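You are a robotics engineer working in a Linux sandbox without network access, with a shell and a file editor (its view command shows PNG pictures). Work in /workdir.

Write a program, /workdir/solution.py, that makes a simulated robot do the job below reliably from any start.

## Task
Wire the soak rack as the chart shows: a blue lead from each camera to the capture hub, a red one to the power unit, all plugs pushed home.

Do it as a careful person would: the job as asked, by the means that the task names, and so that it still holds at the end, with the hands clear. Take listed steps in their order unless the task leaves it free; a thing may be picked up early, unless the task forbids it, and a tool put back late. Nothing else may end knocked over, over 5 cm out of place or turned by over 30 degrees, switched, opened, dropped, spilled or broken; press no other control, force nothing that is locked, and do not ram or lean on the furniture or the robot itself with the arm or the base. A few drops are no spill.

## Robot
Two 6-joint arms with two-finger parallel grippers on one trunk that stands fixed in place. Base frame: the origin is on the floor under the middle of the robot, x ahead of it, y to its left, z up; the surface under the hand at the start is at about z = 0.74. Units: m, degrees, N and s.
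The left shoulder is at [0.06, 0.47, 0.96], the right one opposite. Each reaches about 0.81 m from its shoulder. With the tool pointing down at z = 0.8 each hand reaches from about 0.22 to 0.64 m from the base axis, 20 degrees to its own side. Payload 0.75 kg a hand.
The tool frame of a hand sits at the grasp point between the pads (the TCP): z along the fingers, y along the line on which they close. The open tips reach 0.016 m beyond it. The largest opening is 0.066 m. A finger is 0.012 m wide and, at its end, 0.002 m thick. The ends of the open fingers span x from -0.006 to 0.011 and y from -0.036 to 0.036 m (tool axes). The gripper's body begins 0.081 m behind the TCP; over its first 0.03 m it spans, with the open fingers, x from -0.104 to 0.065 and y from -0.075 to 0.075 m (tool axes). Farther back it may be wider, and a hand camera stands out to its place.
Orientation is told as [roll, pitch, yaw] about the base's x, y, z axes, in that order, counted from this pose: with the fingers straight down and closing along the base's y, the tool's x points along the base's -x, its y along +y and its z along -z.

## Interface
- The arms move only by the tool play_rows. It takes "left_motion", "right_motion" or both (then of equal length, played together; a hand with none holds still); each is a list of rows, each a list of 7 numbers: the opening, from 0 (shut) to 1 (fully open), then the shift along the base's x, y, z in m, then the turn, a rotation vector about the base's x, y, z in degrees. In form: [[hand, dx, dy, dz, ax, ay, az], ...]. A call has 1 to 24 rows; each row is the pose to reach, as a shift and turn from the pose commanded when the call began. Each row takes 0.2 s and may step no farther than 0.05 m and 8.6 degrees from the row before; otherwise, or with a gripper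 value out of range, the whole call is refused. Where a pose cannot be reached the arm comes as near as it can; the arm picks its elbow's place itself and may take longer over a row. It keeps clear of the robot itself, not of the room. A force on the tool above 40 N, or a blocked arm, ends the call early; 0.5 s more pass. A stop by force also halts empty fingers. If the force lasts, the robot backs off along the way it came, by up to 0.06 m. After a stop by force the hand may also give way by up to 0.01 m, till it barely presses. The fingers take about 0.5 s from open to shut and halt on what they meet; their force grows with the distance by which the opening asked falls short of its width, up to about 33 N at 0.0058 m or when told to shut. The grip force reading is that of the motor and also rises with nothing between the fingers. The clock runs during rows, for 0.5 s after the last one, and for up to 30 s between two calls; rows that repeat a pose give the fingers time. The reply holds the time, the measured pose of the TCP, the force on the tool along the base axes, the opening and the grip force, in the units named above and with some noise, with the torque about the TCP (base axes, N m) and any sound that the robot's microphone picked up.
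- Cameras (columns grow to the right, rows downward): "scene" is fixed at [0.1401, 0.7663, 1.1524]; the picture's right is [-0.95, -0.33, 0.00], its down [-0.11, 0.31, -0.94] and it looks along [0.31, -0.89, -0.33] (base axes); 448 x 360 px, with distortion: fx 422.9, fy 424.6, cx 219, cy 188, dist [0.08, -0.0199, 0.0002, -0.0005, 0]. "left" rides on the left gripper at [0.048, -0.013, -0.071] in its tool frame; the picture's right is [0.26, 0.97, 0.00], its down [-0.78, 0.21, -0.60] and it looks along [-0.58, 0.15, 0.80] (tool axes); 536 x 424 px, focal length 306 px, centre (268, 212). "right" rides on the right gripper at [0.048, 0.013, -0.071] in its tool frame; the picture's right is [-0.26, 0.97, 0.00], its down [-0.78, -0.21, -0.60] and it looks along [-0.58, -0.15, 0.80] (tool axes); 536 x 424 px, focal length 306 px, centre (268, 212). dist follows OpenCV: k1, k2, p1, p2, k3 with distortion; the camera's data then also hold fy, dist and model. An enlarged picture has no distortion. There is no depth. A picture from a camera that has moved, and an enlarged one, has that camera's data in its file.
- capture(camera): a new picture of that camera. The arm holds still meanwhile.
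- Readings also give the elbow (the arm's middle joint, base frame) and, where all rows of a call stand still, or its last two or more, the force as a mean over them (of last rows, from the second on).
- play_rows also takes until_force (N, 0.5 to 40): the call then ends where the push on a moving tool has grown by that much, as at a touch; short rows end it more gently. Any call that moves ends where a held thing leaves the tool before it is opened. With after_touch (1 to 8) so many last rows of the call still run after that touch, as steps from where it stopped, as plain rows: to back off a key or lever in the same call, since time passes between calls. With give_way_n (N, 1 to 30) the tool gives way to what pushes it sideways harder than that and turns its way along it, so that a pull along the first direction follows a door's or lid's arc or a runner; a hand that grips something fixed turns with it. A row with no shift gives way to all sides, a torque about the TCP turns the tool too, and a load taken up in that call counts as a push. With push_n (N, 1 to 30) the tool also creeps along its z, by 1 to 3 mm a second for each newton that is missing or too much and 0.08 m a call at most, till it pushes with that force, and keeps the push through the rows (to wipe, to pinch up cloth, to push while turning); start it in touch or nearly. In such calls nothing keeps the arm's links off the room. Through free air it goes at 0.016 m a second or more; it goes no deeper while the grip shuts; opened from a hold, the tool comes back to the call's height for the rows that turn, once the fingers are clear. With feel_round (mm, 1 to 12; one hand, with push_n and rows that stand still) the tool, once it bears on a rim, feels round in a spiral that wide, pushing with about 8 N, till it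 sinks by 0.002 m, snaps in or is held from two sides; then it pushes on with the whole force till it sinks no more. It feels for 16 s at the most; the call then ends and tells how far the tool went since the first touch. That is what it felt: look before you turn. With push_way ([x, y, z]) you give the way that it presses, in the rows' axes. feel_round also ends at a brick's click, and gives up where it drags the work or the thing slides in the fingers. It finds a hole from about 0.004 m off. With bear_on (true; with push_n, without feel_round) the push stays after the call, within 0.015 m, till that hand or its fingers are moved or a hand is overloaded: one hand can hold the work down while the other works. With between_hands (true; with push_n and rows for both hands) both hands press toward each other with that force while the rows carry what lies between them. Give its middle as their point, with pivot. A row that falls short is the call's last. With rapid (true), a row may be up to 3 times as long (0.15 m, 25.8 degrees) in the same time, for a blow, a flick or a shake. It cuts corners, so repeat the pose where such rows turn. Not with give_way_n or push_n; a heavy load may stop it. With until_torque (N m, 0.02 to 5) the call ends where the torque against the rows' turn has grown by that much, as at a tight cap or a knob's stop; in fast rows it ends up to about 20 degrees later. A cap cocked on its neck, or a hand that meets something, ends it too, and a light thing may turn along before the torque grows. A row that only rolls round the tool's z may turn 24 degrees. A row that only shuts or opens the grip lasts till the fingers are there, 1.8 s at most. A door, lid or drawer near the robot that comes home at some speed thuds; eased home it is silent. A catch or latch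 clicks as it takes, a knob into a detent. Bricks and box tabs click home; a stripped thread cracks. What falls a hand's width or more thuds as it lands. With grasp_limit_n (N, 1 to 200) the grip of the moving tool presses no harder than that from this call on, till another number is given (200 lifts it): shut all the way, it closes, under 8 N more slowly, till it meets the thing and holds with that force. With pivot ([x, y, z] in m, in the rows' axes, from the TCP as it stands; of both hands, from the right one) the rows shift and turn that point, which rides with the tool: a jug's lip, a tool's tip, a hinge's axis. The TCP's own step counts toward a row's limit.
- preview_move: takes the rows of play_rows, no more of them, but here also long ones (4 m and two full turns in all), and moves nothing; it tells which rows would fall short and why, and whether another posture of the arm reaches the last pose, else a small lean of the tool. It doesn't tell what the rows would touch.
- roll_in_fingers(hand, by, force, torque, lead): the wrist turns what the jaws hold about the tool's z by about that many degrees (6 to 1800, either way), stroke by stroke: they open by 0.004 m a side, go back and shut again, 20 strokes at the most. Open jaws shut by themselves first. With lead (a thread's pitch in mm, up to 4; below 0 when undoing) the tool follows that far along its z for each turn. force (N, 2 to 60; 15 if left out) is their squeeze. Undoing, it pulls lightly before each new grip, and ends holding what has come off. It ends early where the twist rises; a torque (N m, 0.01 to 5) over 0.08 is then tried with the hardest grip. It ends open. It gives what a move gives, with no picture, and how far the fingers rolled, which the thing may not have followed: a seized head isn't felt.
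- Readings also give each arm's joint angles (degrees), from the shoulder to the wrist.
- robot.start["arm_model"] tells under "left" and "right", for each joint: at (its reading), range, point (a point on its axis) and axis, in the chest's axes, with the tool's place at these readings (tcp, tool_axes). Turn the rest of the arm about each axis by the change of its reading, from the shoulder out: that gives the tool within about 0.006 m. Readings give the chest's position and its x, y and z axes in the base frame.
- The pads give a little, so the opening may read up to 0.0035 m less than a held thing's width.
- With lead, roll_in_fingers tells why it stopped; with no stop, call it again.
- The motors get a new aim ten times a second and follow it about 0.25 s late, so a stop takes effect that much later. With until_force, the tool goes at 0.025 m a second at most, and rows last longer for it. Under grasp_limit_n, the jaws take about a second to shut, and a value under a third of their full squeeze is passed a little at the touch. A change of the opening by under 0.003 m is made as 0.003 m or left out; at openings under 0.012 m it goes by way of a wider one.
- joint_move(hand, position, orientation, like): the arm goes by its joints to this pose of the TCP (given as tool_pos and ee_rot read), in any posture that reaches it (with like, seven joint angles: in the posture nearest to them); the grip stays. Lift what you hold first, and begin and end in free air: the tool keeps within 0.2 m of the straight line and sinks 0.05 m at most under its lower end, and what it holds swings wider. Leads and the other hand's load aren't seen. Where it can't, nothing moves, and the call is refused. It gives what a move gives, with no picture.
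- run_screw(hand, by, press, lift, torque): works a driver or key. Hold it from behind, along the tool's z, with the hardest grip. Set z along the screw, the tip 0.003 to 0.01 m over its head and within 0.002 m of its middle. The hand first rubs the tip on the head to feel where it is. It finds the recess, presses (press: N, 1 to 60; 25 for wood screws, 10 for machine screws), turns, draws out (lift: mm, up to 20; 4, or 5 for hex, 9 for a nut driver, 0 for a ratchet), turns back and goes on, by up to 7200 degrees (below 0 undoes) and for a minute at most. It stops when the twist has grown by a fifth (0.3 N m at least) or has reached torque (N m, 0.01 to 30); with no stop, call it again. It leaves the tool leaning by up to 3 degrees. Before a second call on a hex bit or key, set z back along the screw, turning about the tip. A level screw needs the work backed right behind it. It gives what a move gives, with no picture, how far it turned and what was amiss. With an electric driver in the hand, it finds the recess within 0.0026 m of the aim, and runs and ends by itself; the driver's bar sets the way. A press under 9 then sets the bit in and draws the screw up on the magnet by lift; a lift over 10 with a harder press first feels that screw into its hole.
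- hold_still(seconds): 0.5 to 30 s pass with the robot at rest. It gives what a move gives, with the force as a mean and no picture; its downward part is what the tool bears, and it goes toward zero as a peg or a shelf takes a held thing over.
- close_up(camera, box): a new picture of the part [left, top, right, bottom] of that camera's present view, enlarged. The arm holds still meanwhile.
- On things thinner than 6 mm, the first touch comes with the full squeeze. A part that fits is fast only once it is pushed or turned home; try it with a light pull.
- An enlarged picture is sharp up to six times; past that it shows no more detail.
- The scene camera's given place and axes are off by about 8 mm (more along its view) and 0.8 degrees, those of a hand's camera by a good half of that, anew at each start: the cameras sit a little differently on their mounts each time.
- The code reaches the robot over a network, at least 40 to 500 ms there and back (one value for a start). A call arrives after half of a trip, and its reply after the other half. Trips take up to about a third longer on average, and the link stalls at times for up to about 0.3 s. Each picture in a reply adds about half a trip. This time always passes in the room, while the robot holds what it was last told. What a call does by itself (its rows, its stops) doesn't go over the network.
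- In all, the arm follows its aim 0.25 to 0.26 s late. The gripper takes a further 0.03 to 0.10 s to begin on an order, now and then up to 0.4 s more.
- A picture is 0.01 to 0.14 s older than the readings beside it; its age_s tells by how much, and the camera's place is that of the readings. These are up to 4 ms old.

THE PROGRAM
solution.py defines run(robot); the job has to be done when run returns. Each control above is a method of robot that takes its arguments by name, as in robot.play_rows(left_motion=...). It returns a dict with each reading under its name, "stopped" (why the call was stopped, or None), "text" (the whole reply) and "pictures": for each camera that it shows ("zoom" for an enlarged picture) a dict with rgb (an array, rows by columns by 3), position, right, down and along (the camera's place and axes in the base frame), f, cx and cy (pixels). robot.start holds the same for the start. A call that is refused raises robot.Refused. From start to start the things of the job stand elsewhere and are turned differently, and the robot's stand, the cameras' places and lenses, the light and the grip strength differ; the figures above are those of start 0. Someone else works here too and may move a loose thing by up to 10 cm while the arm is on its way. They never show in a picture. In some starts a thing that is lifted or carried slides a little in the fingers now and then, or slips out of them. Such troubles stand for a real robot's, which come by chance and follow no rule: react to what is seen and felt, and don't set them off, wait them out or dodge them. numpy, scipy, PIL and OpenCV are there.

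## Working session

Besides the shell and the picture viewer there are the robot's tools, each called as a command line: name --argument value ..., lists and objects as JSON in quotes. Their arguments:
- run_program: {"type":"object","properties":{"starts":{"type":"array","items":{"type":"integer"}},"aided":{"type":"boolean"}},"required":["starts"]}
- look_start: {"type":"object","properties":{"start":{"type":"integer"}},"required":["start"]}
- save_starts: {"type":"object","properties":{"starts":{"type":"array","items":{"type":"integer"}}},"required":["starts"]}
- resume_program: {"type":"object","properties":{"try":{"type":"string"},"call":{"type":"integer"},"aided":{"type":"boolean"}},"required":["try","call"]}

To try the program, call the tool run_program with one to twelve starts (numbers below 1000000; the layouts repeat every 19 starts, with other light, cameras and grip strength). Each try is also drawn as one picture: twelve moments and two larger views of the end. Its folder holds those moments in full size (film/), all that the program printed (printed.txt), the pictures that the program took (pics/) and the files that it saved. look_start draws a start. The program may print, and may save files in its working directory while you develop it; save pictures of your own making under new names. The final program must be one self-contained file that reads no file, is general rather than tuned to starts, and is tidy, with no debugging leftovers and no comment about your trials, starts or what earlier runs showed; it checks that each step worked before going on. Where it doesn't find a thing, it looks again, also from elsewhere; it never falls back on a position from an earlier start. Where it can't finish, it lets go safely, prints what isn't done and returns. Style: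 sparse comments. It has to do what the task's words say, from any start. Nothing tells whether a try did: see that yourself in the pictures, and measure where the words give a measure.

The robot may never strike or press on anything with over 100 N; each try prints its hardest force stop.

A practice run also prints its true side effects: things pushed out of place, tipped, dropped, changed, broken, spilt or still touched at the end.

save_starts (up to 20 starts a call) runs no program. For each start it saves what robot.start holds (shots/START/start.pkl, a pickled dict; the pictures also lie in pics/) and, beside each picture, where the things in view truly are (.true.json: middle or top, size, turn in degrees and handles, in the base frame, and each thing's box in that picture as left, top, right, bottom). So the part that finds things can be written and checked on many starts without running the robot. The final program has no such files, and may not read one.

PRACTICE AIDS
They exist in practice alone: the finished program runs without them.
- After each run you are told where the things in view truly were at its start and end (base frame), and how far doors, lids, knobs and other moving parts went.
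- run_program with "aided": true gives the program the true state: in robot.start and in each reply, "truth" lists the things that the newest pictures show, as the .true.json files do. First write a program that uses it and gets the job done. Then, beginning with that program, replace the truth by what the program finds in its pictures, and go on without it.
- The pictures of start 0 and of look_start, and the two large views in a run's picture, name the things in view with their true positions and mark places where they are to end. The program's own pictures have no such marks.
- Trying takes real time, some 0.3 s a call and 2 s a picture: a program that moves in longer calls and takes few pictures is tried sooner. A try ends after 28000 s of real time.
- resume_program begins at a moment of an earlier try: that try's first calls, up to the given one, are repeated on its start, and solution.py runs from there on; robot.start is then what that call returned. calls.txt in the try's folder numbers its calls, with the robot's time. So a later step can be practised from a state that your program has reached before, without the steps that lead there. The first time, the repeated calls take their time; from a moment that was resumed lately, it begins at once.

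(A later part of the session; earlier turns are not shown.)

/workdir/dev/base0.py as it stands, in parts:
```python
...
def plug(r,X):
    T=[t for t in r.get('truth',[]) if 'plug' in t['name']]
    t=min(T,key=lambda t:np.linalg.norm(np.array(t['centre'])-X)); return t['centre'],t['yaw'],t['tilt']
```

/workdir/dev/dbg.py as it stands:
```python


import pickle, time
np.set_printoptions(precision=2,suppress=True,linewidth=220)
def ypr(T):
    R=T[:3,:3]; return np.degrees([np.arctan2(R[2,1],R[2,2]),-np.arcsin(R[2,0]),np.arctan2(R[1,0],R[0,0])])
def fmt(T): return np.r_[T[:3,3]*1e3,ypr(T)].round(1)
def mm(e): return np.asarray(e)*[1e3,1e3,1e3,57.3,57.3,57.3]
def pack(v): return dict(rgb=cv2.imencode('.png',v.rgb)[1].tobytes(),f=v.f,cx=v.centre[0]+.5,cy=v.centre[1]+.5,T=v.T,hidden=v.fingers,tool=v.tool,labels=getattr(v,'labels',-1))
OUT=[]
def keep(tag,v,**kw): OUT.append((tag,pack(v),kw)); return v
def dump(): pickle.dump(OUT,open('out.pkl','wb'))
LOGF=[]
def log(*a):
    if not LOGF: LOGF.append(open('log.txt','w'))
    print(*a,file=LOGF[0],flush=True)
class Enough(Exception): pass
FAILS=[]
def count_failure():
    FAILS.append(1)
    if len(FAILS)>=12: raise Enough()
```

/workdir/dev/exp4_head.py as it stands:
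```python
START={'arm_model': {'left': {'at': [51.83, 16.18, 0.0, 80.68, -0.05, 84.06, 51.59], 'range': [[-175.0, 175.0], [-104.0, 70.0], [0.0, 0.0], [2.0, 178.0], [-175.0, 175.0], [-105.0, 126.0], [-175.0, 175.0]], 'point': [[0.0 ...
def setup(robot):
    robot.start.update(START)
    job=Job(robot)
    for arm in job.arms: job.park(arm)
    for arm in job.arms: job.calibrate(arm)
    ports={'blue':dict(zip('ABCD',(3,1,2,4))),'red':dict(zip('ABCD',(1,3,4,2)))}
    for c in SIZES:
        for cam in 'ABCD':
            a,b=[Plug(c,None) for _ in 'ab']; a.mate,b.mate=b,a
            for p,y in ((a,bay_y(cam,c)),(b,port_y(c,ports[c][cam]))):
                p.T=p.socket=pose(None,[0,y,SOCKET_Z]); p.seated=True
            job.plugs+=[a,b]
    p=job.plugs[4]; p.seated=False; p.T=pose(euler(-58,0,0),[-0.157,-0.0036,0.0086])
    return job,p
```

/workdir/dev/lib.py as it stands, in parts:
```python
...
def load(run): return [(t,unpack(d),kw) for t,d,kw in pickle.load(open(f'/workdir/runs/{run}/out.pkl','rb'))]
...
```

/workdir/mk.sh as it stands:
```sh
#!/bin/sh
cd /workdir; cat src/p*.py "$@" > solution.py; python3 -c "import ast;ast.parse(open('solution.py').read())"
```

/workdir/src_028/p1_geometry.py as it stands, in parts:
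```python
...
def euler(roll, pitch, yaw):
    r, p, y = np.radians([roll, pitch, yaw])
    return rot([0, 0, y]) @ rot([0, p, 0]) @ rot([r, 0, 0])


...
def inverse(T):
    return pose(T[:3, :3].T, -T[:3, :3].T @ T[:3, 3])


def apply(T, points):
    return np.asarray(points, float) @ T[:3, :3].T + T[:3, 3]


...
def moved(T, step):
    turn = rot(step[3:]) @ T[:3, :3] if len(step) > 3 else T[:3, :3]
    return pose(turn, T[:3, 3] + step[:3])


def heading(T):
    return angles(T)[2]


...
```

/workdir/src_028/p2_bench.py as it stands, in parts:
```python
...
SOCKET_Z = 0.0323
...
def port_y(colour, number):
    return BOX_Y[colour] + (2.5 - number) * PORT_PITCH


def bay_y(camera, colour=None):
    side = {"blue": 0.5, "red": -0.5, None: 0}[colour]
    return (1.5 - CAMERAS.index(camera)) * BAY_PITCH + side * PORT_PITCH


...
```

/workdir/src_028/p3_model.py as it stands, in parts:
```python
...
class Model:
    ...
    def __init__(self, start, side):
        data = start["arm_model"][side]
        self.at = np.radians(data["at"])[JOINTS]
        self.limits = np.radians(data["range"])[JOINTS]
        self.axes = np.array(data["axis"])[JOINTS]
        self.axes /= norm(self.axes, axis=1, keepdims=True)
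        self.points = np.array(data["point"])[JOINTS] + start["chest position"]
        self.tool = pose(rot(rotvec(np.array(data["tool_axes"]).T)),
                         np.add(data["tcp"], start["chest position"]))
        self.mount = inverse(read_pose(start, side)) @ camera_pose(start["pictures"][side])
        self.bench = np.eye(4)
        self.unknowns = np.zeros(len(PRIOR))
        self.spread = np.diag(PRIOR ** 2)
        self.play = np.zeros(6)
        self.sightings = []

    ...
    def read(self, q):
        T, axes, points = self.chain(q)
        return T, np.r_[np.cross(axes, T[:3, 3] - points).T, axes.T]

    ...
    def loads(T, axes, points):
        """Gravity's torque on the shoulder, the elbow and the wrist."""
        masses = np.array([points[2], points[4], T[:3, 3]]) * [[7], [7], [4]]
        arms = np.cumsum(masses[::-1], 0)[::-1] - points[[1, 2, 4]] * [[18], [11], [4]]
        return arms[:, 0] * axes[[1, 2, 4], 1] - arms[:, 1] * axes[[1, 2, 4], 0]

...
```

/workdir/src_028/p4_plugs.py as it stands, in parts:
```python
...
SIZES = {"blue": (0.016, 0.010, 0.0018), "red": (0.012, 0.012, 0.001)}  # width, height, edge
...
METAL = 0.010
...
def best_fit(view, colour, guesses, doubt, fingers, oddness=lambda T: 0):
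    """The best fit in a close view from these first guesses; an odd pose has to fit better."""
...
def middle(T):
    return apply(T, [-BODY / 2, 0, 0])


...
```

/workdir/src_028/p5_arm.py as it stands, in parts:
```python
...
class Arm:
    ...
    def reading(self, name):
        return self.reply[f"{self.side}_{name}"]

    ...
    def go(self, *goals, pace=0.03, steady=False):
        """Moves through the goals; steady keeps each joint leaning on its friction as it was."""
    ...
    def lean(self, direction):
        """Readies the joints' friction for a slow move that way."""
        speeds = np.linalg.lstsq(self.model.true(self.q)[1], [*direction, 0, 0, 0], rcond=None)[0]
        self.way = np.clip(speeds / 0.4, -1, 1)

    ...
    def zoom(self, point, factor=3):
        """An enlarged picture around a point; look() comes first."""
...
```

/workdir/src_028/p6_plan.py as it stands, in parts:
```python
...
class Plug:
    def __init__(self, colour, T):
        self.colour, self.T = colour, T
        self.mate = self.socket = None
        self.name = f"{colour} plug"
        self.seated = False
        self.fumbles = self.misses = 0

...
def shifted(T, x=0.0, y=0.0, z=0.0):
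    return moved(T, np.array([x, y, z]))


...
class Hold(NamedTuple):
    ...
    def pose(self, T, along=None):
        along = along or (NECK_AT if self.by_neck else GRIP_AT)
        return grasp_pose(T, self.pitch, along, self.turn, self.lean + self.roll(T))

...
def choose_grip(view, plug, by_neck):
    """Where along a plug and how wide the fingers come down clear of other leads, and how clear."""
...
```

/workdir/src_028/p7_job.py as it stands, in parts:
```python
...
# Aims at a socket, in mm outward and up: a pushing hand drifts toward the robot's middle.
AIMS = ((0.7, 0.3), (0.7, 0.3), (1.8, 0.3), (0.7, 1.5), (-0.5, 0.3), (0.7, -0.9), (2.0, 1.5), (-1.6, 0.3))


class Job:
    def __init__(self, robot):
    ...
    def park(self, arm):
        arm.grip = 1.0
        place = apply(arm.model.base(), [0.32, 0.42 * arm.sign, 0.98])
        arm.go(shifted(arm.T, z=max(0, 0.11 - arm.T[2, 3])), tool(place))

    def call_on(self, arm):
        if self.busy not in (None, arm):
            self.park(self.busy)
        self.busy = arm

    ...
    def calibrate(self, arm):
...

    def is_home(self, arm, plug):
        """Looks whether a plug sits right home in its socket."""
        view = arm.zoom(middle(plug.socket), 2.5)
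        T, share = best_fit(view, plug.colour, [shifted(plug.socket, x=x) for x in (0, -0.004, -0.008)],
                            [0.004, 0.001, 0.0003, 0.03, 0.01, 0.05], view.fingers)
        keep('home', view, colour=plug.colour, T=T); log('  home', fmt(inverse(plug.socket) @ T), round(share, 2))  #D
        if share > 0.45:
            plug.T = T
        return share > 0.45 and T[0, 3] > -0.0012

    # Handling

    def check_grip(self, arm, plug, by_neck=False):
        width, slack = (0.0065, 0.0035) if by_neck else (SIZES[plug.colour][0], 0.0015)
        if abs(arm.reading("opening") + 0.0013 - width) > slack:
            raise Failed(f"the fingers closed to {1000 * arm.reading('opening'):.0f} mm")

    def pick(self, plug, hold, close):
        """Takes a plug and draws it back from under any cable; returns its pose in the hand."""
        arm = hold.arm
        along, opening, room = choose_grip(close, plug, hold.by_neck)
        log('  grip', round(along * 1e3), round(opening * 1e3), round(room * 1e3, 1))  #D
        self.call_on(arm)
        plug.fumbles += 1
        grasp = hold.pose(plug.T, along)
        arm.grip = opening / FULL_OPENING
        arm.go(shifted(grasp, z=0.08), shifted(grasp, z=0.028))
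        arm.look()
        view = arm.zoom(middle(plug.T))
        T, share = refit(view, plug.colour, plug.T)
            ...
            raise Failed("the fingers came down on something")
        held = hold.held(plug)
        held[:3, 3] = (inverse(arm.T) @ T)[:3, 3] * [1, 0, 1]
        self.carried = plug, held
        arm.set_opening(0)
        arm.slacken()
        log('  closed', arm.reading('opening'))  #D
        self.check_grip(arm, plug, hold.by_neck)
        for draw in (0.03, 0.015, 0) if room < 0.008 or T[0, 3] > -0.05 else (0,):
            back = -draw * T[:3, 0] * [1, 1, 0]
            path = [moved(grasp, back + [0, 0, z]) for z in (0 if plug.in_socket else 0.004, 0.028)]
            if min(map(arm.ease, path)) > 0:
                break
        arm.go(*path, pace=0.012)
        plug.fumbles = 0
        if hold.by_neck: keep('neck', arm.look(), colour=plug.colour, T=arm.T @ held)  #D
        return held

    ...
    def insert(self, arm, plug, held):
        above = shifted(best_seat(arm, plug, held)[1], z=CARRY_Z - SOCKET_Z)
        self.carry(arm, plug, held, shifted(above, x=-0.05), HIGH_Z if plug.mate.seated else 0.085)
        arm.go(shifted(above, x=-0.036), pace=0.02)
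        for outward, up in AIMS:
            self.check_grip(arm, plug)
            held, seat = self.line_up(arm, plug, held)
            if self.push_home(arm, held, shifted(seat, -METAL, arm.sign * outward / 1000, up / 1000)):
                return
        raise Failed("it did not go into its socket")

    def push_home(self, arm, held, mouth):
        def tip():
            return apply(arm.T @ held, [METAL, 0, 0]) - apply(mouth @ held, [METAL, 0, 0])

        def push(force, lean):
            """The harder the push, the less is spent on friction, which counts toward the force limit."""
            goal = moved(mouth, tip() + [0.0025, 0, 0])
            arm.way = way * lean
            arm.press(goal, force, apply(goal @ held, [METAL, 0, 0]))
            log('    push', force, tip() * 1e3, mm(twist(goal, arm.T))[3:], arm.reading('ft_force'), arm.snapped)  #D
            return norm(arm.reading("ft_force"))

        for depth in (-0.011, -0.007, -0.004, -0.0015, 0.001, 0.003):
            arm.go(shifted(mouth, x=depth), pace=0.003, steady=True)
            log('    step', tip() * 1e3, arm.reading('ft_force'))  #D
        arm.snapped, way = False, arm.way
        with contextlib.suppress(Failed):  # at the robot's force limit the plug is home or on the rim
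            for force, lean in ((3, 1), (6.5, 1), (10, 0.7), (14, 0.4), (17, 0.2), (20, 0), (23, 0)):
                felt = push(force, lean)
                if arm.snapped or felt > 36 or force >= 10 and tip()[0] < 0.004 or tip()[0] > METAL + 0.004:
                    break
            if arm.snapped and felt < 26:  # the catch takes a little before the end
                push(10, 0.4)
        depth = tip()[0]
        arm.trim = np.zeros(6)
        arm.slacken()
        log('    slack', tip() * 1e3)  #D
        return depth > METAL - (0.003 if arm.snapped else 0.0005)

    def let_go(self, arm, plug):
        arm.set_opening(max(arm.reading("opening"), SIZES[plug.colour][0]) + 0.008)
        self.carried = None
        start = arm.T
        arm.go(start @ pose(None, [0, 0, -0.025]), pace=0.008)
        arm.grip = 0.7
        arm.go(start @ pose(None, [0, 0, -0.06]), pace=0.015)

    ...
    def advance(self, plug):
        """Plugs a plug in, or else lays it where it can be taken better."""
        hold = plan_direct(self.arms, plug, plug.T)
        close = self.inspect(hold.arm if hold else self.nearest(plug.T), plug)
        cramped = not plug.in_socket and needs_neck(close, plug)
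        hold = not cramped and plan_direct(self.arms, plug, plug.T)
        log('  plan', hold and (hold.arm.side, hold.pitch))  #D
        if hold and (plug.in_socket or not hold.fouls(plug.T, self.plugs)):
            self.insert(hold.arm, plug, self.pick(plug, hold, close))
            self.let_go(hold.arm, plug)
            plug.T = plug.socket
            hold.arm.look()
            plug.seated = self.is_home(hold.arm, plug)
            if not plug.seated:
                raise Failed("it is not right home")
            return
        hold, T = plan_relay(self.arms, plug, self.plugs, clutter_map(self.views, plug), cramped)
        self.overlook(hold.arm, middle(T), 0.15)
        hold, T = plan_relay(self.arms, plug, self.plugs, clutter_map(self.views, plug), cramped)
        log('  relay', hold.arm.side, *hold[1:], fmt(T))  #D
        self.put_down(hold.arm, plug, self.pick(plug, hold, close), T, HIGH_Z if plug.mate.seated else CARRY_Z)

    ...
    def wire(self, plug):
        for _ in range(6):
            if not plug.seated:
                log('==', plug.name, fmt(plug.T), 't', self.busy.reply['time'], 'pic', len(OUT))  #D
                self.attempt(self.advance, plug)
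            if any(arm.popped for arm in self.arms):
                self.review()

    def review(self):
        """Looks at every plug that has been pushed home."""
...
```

View /workdir/v/a.png

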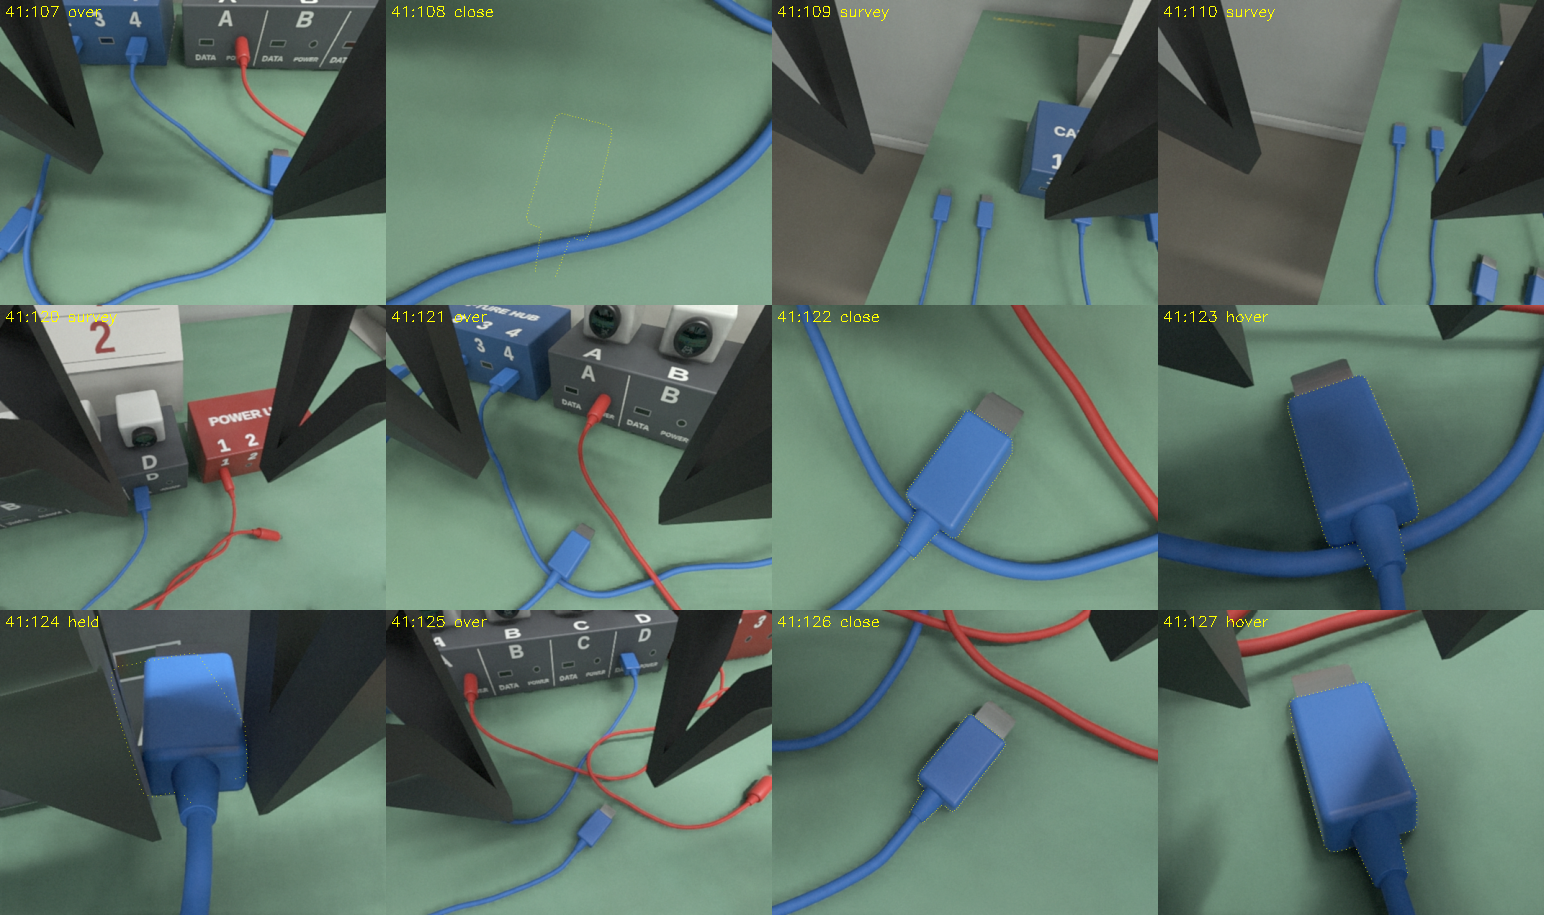

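```bash
cd /workdir && python3 - <<'E'
import re
p='src/p7_job.py'; s=open(p).read()
old=s[s.index("    def is_home(self, arm, plug):"):s.index("    # Handling")]
new='''    def is_home(self, arm, plug):
        """Looks whether a plug sits straight and right home in its socket."""
        view = arm.zoom(middle(plug.socket), 2.5)
        guesses = [plug.socket @ pose(euler(0, 0, yaw), [-out, 0, 0]) for out, yaw in
                   ((0, 0), (0.001, 6), (0.001, -6), (0.002, 12), (0.002, -12), (0.004, 0), (0.008, 0))]
        T, share = best_fit(view, plug.colour, guesses, [0.004, 0.001, 0.0003, 0.03, 0.01, 0.05], view.fingers)
        keep('home', view, colour=plug.colour, T=T); log('  home', fmt(inverse(plug.socket) @ T), round(share, 2))  #D
        if share > 0.45:
            plug.T = T
        gap, askew = (0.001, 4) if plug.presses else (0.0003, 2.5)
        return share > 0.45 and T[0, 3] > -gap and abs(heading(T)) < askew

'''
s=s.replace(old,new)
s=s.replace('''    def pick(self, plug, hold, close):
        """Takes a plug and draws it back from under any cable; returns its pose in the hand."""
        arm = hold.arm
        along, opening, room = choose_grip(close, plug, hold.by_neck)
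''','''    def grasp(self, plug, hold, along, opening, room):
        """Closes the fingers on a plug; returns the tool's pose there and the plug's pose in it."""
        arm = hold.arm
''')
old=s[s.index("        for draw in (0.03, 0.015, 0)"):s.index("        plug.fumbles = 0\n")]
new='''        return grasp, held

    def pick(self, plug, hold, close):
        """Takes a plug and draws it back from under any cable; returns its pose in the hand."""
        arm = hold.arm
        along, opening, room = choose_grip(close, plug, hold.by_neck)
        grasp, held = self.grasp(plug, hold, along, opening, room)
        clear = shifted(grasp, z=0 if plug.in_socket else 0.007)
        for draw in (0.03, 0.015, 0) if room < 0.008 or plug.T[0, 3] > -0.05 else (0,):
            back = moved(clear, -draw * plug.T[:3, 0] * [1, 1, 0])
            path = [clear, back, shifted(back, z=0.021)]
            if min(map(arm.ease, path[1:])) > 0:
                break
        arm.go(*path, pace=0.012)
'''
s=s.replace(old,new)
s=s.replace('''            if self.push_home(arm, held, shifted(seat, -METAL, arm.sign * outward / 1000, up / 1000)):
                return
''','''            mouth = shifted(seat, -METAL, arm.sign * outward / 1000, up / 1000)
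            for depth in (-0.011, -0.007, -0.004, -0.0015, 0.001, 0.003):
                arm.go(shifted(mouth, x=depth), pace=0.003, steady=True)
                log('    step', (apply(arm.T @ held, [METAL, 0, 0]) - apply(mouth @ held, [METAL, 0, 0])) * 1e3, arm.reading('ft_force'))  #D
            if self.push_home(arm, held, mouth):
                return
''')
s=s.replace('''        for depth in (-0.011, -0.007, -0.004, -0.0015, 0.001, 0.003):
            arm.go(shifted(mouth, x=depth), pace=0.003, steady=True)
            log('    step', tip() * 1e3, arm.reading('ft_force'))  #D
        arm.snapped, way''','''        arm.snapped, way''')
s=s.replace('''    def let_go(self, arm, plug):''','''    def press_in(self, plug, hold, close):
        """Pushes a plug right home that a tug on its cable has left askew."""
        _, held = self.grasp(plug, hold, *choose_grip(close, plug, False))
        hold.arm.lean([1, 0, 0])
        self.push_home(hold.arm, held, shifted(plug.socket @ inverse(held), x=-METAL))

    def let_go(self, arm, plug):''')
s=s.replace('''            self.insert(hold.arm, plug, self.pick(plug, hold, close))
            self.let_go''','''            plug.presses += plug.in_socket
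            if plug.in_socket and plug.presses % 2:
                self.press_in(plug, hold, close)
            else:
                self.insert(hold.arm, plug, self.pick(plug, hold, close))
            self.let_go''')
open(p,'w').write(s)
p='src/p6_plan.py'; s=open(p).read()
s=s.replace("self.fumbles = self.misses = 0","self.fumbles = self.misses = self.presses = 0")
open(p,'w').write(s)
E
sed -n '/def grasp/,/def carry/p' src/p7_job.py; tail -5 runs/028_start41/calls.txt; grep -n "capture" runs/028_start41/calls.txt | tail -45 | head -30; ls shots
```

```text
    def grasp(self, plug, hold, along, opening, room):
        """Closes the fingers on a plug; returns the tool's pose there and the plug's pose in it."""
        arm = hold.arm
        log('  grip', round(along * 1e3), round(opening * 1e3), round(room * 1e3, 1))  #D
        self.call_on(arm)
        plug.fumbles += 1
        grasp = hold.pose(plug.T, along)
        arm.grip = opening / FULL_OPENING
        arm.go(shifted(grasp, z=0.08), shifted(grasp, z=0.028))
        arm.look()
        view = arm.zoom(middle(plug.T))
        T, share = refit(view, plug.colour, plug.T)
        keep('hover', view, colour=plug.colour, T=T); log('  hover', fmt(inverse(plug.T) @ T), round(share, 2))  #D
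        if share < 0.5 and (in_sight(view, plug) or not hold.by_neck):
            raise Failed("it is no longer where it was")
        T = plug.T = plug.T if share < 0.5 else T
        if abs(plug.roll) > ON_EDGE + 10 and not hold.by_neck:
            raise Failed("it stands on its edge")
        grasp = hold.pose(T, along)
        if room < 0 and not hold.by_neck:  # a fingertip has to stay above a cable
            grasp = shifted(grasp, z=np.clip(0.006 - apply(grasp, FINGERTIP)[2], 0, 0.0025))
        arm.go(shifted(grasp, z=0.014), pace=0.008)
        arm.settle(shifted(grasp, z=0.014), 0.0015, 2)
        arm.go(grasp, pace=0.005)
        arm.settle(grasp, 0.001, 2)
        log('  at', mm(twist(grasp, arm.T)), hold.roll(T))  #D
        if arm.T[2, 3] > grasp[2, 3] + 0.0035:
            raise Failed("the fingers came down on something")
        held = hold.held(plug)
        held[:3, 3] = (inverse(arm.T) @ T)[:3, 3] * [1, 0, 1]
        self.carried = plug, held
        arm.set_opening(0)
        arm.slacken()
        log('  closed', arm.reading('opening'))  #D
        self.check_grip(arm, plug, hold.by_neck)
        return grasp, held

    def pick(self, plug, hold, close):
        """Takes a plug and draws it back from under any cable; returns its pose in the hand."""
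        arm = hold.arm
        along, opening, room = choose_grip(close, plug, hold.by_neck)
        grasp, held = self.grasp(plug, hold, along, opening, room)
        clear = shifted(grasp, z=0 if plug.in_socket else 0.007)
        for draw in (0.03, 0.015, 0) if room < 0.008 or plug.T[0, 3] > -0.05 else (0,):
            back = moved(clear, -draw * plug.T[:3, 0] * [1, 1, 0])
            path = [clear, back, shifted(back, z=0.021)]
            if min(map(arm.ease, path[1:])) > 0:
                break
        arm.go(*path, pace=0.012)
        plug.fumbles = 0
        if hold.by_neck: keep('neck', arm.look(), colour=plug.colour, T=arm.T @ held)  #D
        return held

    def carry(self, arm, plug, held, goal, height):
1142 2044.9 s capture
1143 2048.1 s play_rows
1144 2048.4 s capture
1145 2050.1 s play_rows
1146 2053.9 s play_rows
921:921 1697.6 s capture
925:925 1706.6 s capture
928:928 1711.3 s capture
942:942 1735.7 s capture
958:958 1761.6 s capture
961:961 1766.2 s capture
964:964 1771.7 s capture
976:976 1793.9 s capture
993:993 1820.3 s capture
997:997 1828.7 s capture
1000:1000 1833.4 s capture
1014:1014 1858.6 s capture
1030:1030 1883.2 s capture
1033:1033 1888.3 s capture
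1037:1037 1897.5 s capture
1053:1053 1925.4 s capture
1069:1069 1950.5 s capture
1072:1072 1954.7 s capture
1075:1075 1957.2 s capture
1078:1078 1959.7 s capture
1081:1081 1962.3 s capture
1084:1084 1965.4 s capture
1087:1087 1968.0 s capture
1090:1090 1970.4 s capture
1093:1093 1973.1 s capture
1096:1096 1975.7 s capture
1099:1099 1978.5 s capture
1103:1103 1990.5 s capture
1106:1106 1993.0 s capture
1109:1109 1996.3 s capture
0
1
10
100
101
102
103
104
11
12
13
14
15
16
17
18
19
2
20
21
22
23
24
25
26
27
28
29
3
30
31
32
33
34
4
43
5
6
62
7
8
81
9
```

save_starts --starts '[39,41]'

```text
shots/39: start.pkl, pics/000_scene.true.json, pics/000_right.true.json, pics/000_left.true.json
shots/41: start.pkl, pics/000_scene.true.json, pics/000_right.true.json, pics/000_left.true.json
```

```bash
cd /workdir && python3 - <<'E'
p='src/p7_job.py'; s=open(p).read()
s=s.replace('''        self.call_on(arm)
        plug.fumbles += 1
        grasp = hold.pose''','''        self.call_on(arm)
        grasp = hold.pose''')
s=s.replace('''        grasp, held = self.grasp(plug, hold, along, opening, room)
''','''        plug.fumbles += 1
        grasp, held = self.grasp(plug, hold, along, opening, room)
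''')
open(p,'w').write(s)
E
cat > dev/mkres.py <<'E'
import sys,pickle
n=sys.argv[1]
st=pickle.load(open(f'/workdir/shots/{n}/start.pkl','rb'))
S={k:st[k] for k in ('arm_model','chest position')}
import json
open('/workdir/dev/res_head.py','w').write('START='+repr(json.loads(json.dumps(S,default=lambda a:a.tolist())))+'''
def setup(robot):
    robot.start.update(START)
    robot.start['pictures']={s:robot.capture(camera=s)['pictures'][s] for s in ('left','right')}
    job=Job(robot)
    for arm in job.arms: job.park(arm)
    for arm in job.arms: job.calibrate(arm)
    ports={'blue':dict(zip('ABCD',(3,1,2,4))),'red':dict(zip('ABCD',(1,3,4,2)))}
    for c in SIZES:
        for cam in 'ABCD':
            a,b=[Plug(c,None) for _ in 'ab']; a.mate,b.mate=b,a
            for p,y,n in ((a,bay_y(cam,c),'camera '+cam),(b,port_y(c,ports[c][cam]),'port %d'%ports[c][cam])):
                p.T=p.socket=pose(None,[0,y,SOCKET_Z]); p.seated=True; p.name=c+' '+n
            job.plugs+=[a,b]
    return job
''')
E
cat > dev/exp5.py <<'E'

def run(robot):
    job=setup(robot)
    try:
        for _ in range(3):
            job.review()
            if all(p.seated for p in job.plugs): break
            for p in job.plugs: job.wire(p)
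    except Enough: print('enough')
    finally: dump()
    for arm in job.arms: job.park(arm)
    print([p.name for p in job.plugs if not p.seated])
E
echo ok
```

```text
ok
```

```bash
cd /workdir && python3 dev/mkres.py 41 && ./mk.sh dev/dbg.py dev/res_head.py dev/exp5.py
```

```text
(no output)
```

resume_program --try "028_start41" --call 1146

```text
start 41: the program ran to its end; ended at 2326 s after 187 calls; force stops 1, the hardest at 40 N; side effects: none; picture: runs/030_start41/film.png
truly, at the start (base frame, m): data lead middle [0.384, 0.301, 0.742]; data plug middle [0.495, 0.335, 0.745], turned -85.0 degrees; data plug middle [0.499, 0.287, 0.745], turned -85.0 degrees; data lead middle [0.374, 0.225, 0.742]; data plug middle [0.49, 0.229, 0.745], turned -100.0 degrees; data plug middle [0.482, 0.182, 0.745], turned -100.0 degrees; data lead middle [0.297, 0.104, 0.743]; data plug middle [0.418, 0.087, 0.745], turned -110.0 degrees; data plug middle [0.39, 0.043, 0.745], turned -106.0 degrees; data lead middle [0.364, 0.049, 0.742]; data plug middle [0.48, 0.039, 0.745], turned -107.0 degrees; data plug middle [0.466, -0.007, 0.745], turned -107.0 degrees; power lead middle [0.357, -0.121, 0.743]; power plug middle [0.459, -0.065, 0.746], turned -71.0 degrees; power plug middle [0.472, -0.109, 0.746], turned -79.0 degrees; power lead middle [0.336, -0.178, 0.743]
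truly, at the end (base frame, m): data lead middle [0.408, 0.11, 0.756]; data plug middle [0.519, 0.163, 0.772], turned -90.0 degrees; data plug middle [0.519, 0.062, 0.772], turned -90.0 degrees; data lead middle [0.426, 0.115, 0.756]; data plug middle [0.519, 0.231, 0.772], turned -90.0 degrees; data plug middle [0.519, -0.008, 0.773], turned -90.0 degrees; data lead middle [0.434, 0.061, 0.755]; data plug middle [0.519, 0.197, 0.772], turned -90.0 degrees; data plug middle [0.519, -0.078, 0.772], turned -90.0 degrees; data lead middle [0.434, -0.01, 0.753]; data plug middle [0.519, 0.129, 0.771], turned -90.0 degrees; data plug middle [0.519, -0.148, 0.771], turned -90.0 degrees; power lead middle [0.435, -0.11, 0.756]; power plug middle [0.519, 0.028, 0.772], turned -89.0 degrees; power plug middle [0.519, -0.249, 0.772], turned -91.0 degrees; power lead middle [0.433, -0.182, 0.755]
[]
```

```bash
cd /workdir; cut -c1-170 runs/030_start41/log.txt
```

```text
      anchor left [ 0.13  0.73  0.8  -0.22  0.11  0.14] None
      anchor right [-0.1   0.58  0.94 -0.19 -0.15  0.19] None
  home [ 0.4 -0.1 -0.2 -0.1 -0.1 -0.6] 1.0
  home [ 0.6 -0.1 -0.1  0.  -0.1 -0.4] 1.0
  home [ 0.7 -0.1 -0.1  0.1 -0.1 -0.3] 1.0
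  home [ 0.7 -0.  -0.2 -0.  -0.1 -1. ] 1.0
  home [ 0.8 -0.1 -0.2  0.  -0.1 -0.5] 0.99
  home [-0.6  0.3 -0.3  0.2  0.  -6.5] 0.98
  home [ 0.7  0.  -0.   0.3 -0.  -1.1] 0.98
  home [ 0.2 -0.3 -0.1  0.7  0.1 -0.1] 1.0
  home [ 0.8 -0.1  0.2  0.  -0.2  0.3] 0.99
  home [ 0.7 -0.2 -0.2  1.4  0.5  0.2] 0.98
  home [ 0.6 -0.1  0.3  0.1 -0.2  0.8] 1.0
  home [ 0.4  0.1 -0.2 -0.4  0.2 -0.1] 0.99
  home [-0.8 -0.6 -0.2 -0.1  0.1  7.2] 0.99
  home [ 0.2  0.2 -0.3  0.7 -0.1 -0.1] 0.99
  home [ 0.2  0.  -0.3  0.8 -0.1  0. ] 0.99
  home [ 0.2 -0.2 -0.3  0.5 -0.1 -0.1] 0.99
== blue camera D [ -0.6 -87.7  32.    0.2   0.   -6.5] t 2166.7 pic 16
  close [ -0.5 -87.9  31.3  -2.1  -0.2  -6.7] 0.98 False
  plan ('right', np.float64(-22.22799344382162))
  grip -14 30 11.4
  hover [-0.4  0.4  1.5  2.   1.4  0.3] 0.99
  at [-0.31 -1.89  0.48  0.07  0.03 -0.35] 0.0
  closed 0.0148
    push 3 [10.04  1.69 -0.57] [ 0.35 -0.48  0.57] [-4.3, 2.3, 7.9] False
    push 6.5 [10.38  1.59 -0.93] [ 0.17 -0.48  0.48] [-10.8, 0.2, 10.3] False
    push 10 [10.56  1.56 -1.42] [-0.02 -0.69  0.31] [-20.9, -6.5, 7.6] False
    push 14 [10.82  1.51 -1.56] [-0.2  -0.69  0.33] [-22.7, -1.6, 9.0] False
    push 17 [10.98  1.38 -1.74] [-0.3  -0.78  0.4 ] [-29.0, -4.3, 7.6] False
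    push 20 [11.18  1.06 -2.04] [-0.49 -0.57  0.49] [-27.5, -0.1, 7.6] False
      STOP stopped in row 4 (right hand): the force on the tool passed its limit  [-17.2 -86.3  43.  179.7  22.9 179.3] [-1.0, -1.3, 4.2]
    slack [10.12  1.56 -1.71]
      anchor right [-0.18  2.06  0.37  0.24 -0.37 -0.16] None
  home [-0.5  0.6  0.3  0.  -0.6 -0.3] 1.0
== blue port 4 [ -0.8 188.4  32.1  -0.1   0.1   7.2] t 2216.5 pic 20
  close [ -0.8 188.6  31.5   0.8   0.6   7.3] 0.99 False
  plan ('left', np.float64(-21.439748770033678))
  grip -15 30 5.9
  hover [-0.  -0.2  1.  -1.  -0.1 -0. ] 0.98
  at [-0.56  1.8   0.05  0.15  0.15 -0.03] 0.0
  closed 0.0148
    push 3 [10.14 -1.26 -0.4 ] [-0.37 -0.38 -0.55] [-1.2, -4.9, 5.4] False
    push 6.5 [10.46 -1.36 -0.71] [-0.18 -0.56 -0.07] [-13.5, 2.7, 9.3] False
    push 10 [10.48 -1.39 -0.68] [ 0.   -0.56 -0.1 ] [-21.1, 6.2, 6.9] False
    push 14 [10.69 -1.38 -0.77] [ 0.1  -0.56 -0.16] [-24.5, 3.9, 7.8] False
    push 17 [10.68 -1.39 -0.9 ] [ 0.19 -0.66 -0.22] [-30.8, 8.3, 7.5] False
    push 20 [10.83 -1.33 -1.24] [ 0.46 -0.57 -0.42] [-29.0, 2.0, 7.0] False
      STOP stopped in row 4 (left hand): the arm was blocked; the commanded pose  [ -15.9  187.9   44.  -179.3   21.4 -179.4] [-3.6, 4.1, 2.2]
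    slack [11.7  -1.07 -1.16]
      anchor left [-0.16  2.02  0.2   0.15 -0.15 -0.06] None
  home [ 0.  -0.5 -0.   0.2 -0.2  0.2] 0.99
  home [ 0.1 -0.1 -0.3  0.6 -0.1 -0. ] 0.99
  home [ 0.2  0.1 -0.3  0.8 -0.1  0. ] 0.99
  home [ 0.3  0.2 -0.3  0.6 -0.1 -0.1] 0.99
  home [ 0.2 -0.4 -0.4  0.7  0.   0.2] 0.99
  home [ 0.3  0.2 -0.1 -0.6  0.1 -0.1] 0.98
  home [ 0.7 -0.1  0.2  0.2 -0.2  0.7] 1.0
  home [ 0.9 -0.3 -0.2  1.3  0.5  0. ] 0.96
  home [ 0.9 -0.   0.1 -0.  -0.1  0.3] 1.0
  home [ 0.3 -0.2 -0.1  0.7  0.1 -0. ] 0.99
  home [ 0.6 -0.1 -0.   0.2 -0.  -1. ] 0.98
  home [ 0.   0.3 -0.2 -0.5 -0.1 -0.4] 0.86
  home [ 0.7 -0.  -0.1  0.  -0.1 -0.5] 0.99
  home [ 0.6  0.  -0.2  0.1 -0.  -1. ] 0.99
  home [ 0.7 -0.1 -0.1  0.1 -0.1 -0.4] 0.98
  home [ 0.7 -0.  -0.2 -0.1 -0.1 -0.4] 1.0
  home [ 0.6 -0.1 -0.2 -0.1 -0.1 -0.7] 0.99
```

```bash
cd /workdir && python3 - <<'E'
p='src/p7_job.py'; s=open(p).read()
s=s.replace("    def push_home(self, arm, held, mouth):\n","    def push_home(self, arm, held, mouth, pushes=PUSHES):\n")
s=s.replace("for force, lean in ((3, 1), (6.5, 1), (10, 0.7), (14, 0.4), (17, 0.2), (20, 0), (23, 0)):","for force, lean in pushes:")
s=s.replace('''(2.0, 1.5), (-1.6, 0.3))
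''','''(2.0, 1.5), (-1.6, 0.3))
# Steps of a push in N, each with the share of the joints' friction that is added to it.
PUSHES = ((3, 1), (6.5, 1), (10, 0.7), (14, 0.4), (17, 0.2), (20, 0), (23, 0))
''')
s=s.replace('''        self.push_home(hold.arm, held, shifted(plug.socket @ inverse(held), x=-METAL))
''','''        caught = plug.T[0, 3] > -0.0015
        self.push_home(hold.arm, held, shifted(plug.socket @ inverse(held), x=-METAL),
                       PUSHES[:4] if caught else PUSHES)
''')
open(p,'w').write(s)
E
./mk.sh dev/dbg.py; df -h /workdir | tail -1; du -sh runs
```

```text
/dev/vda        252G   15G   67G  18% /
13G	runs
```

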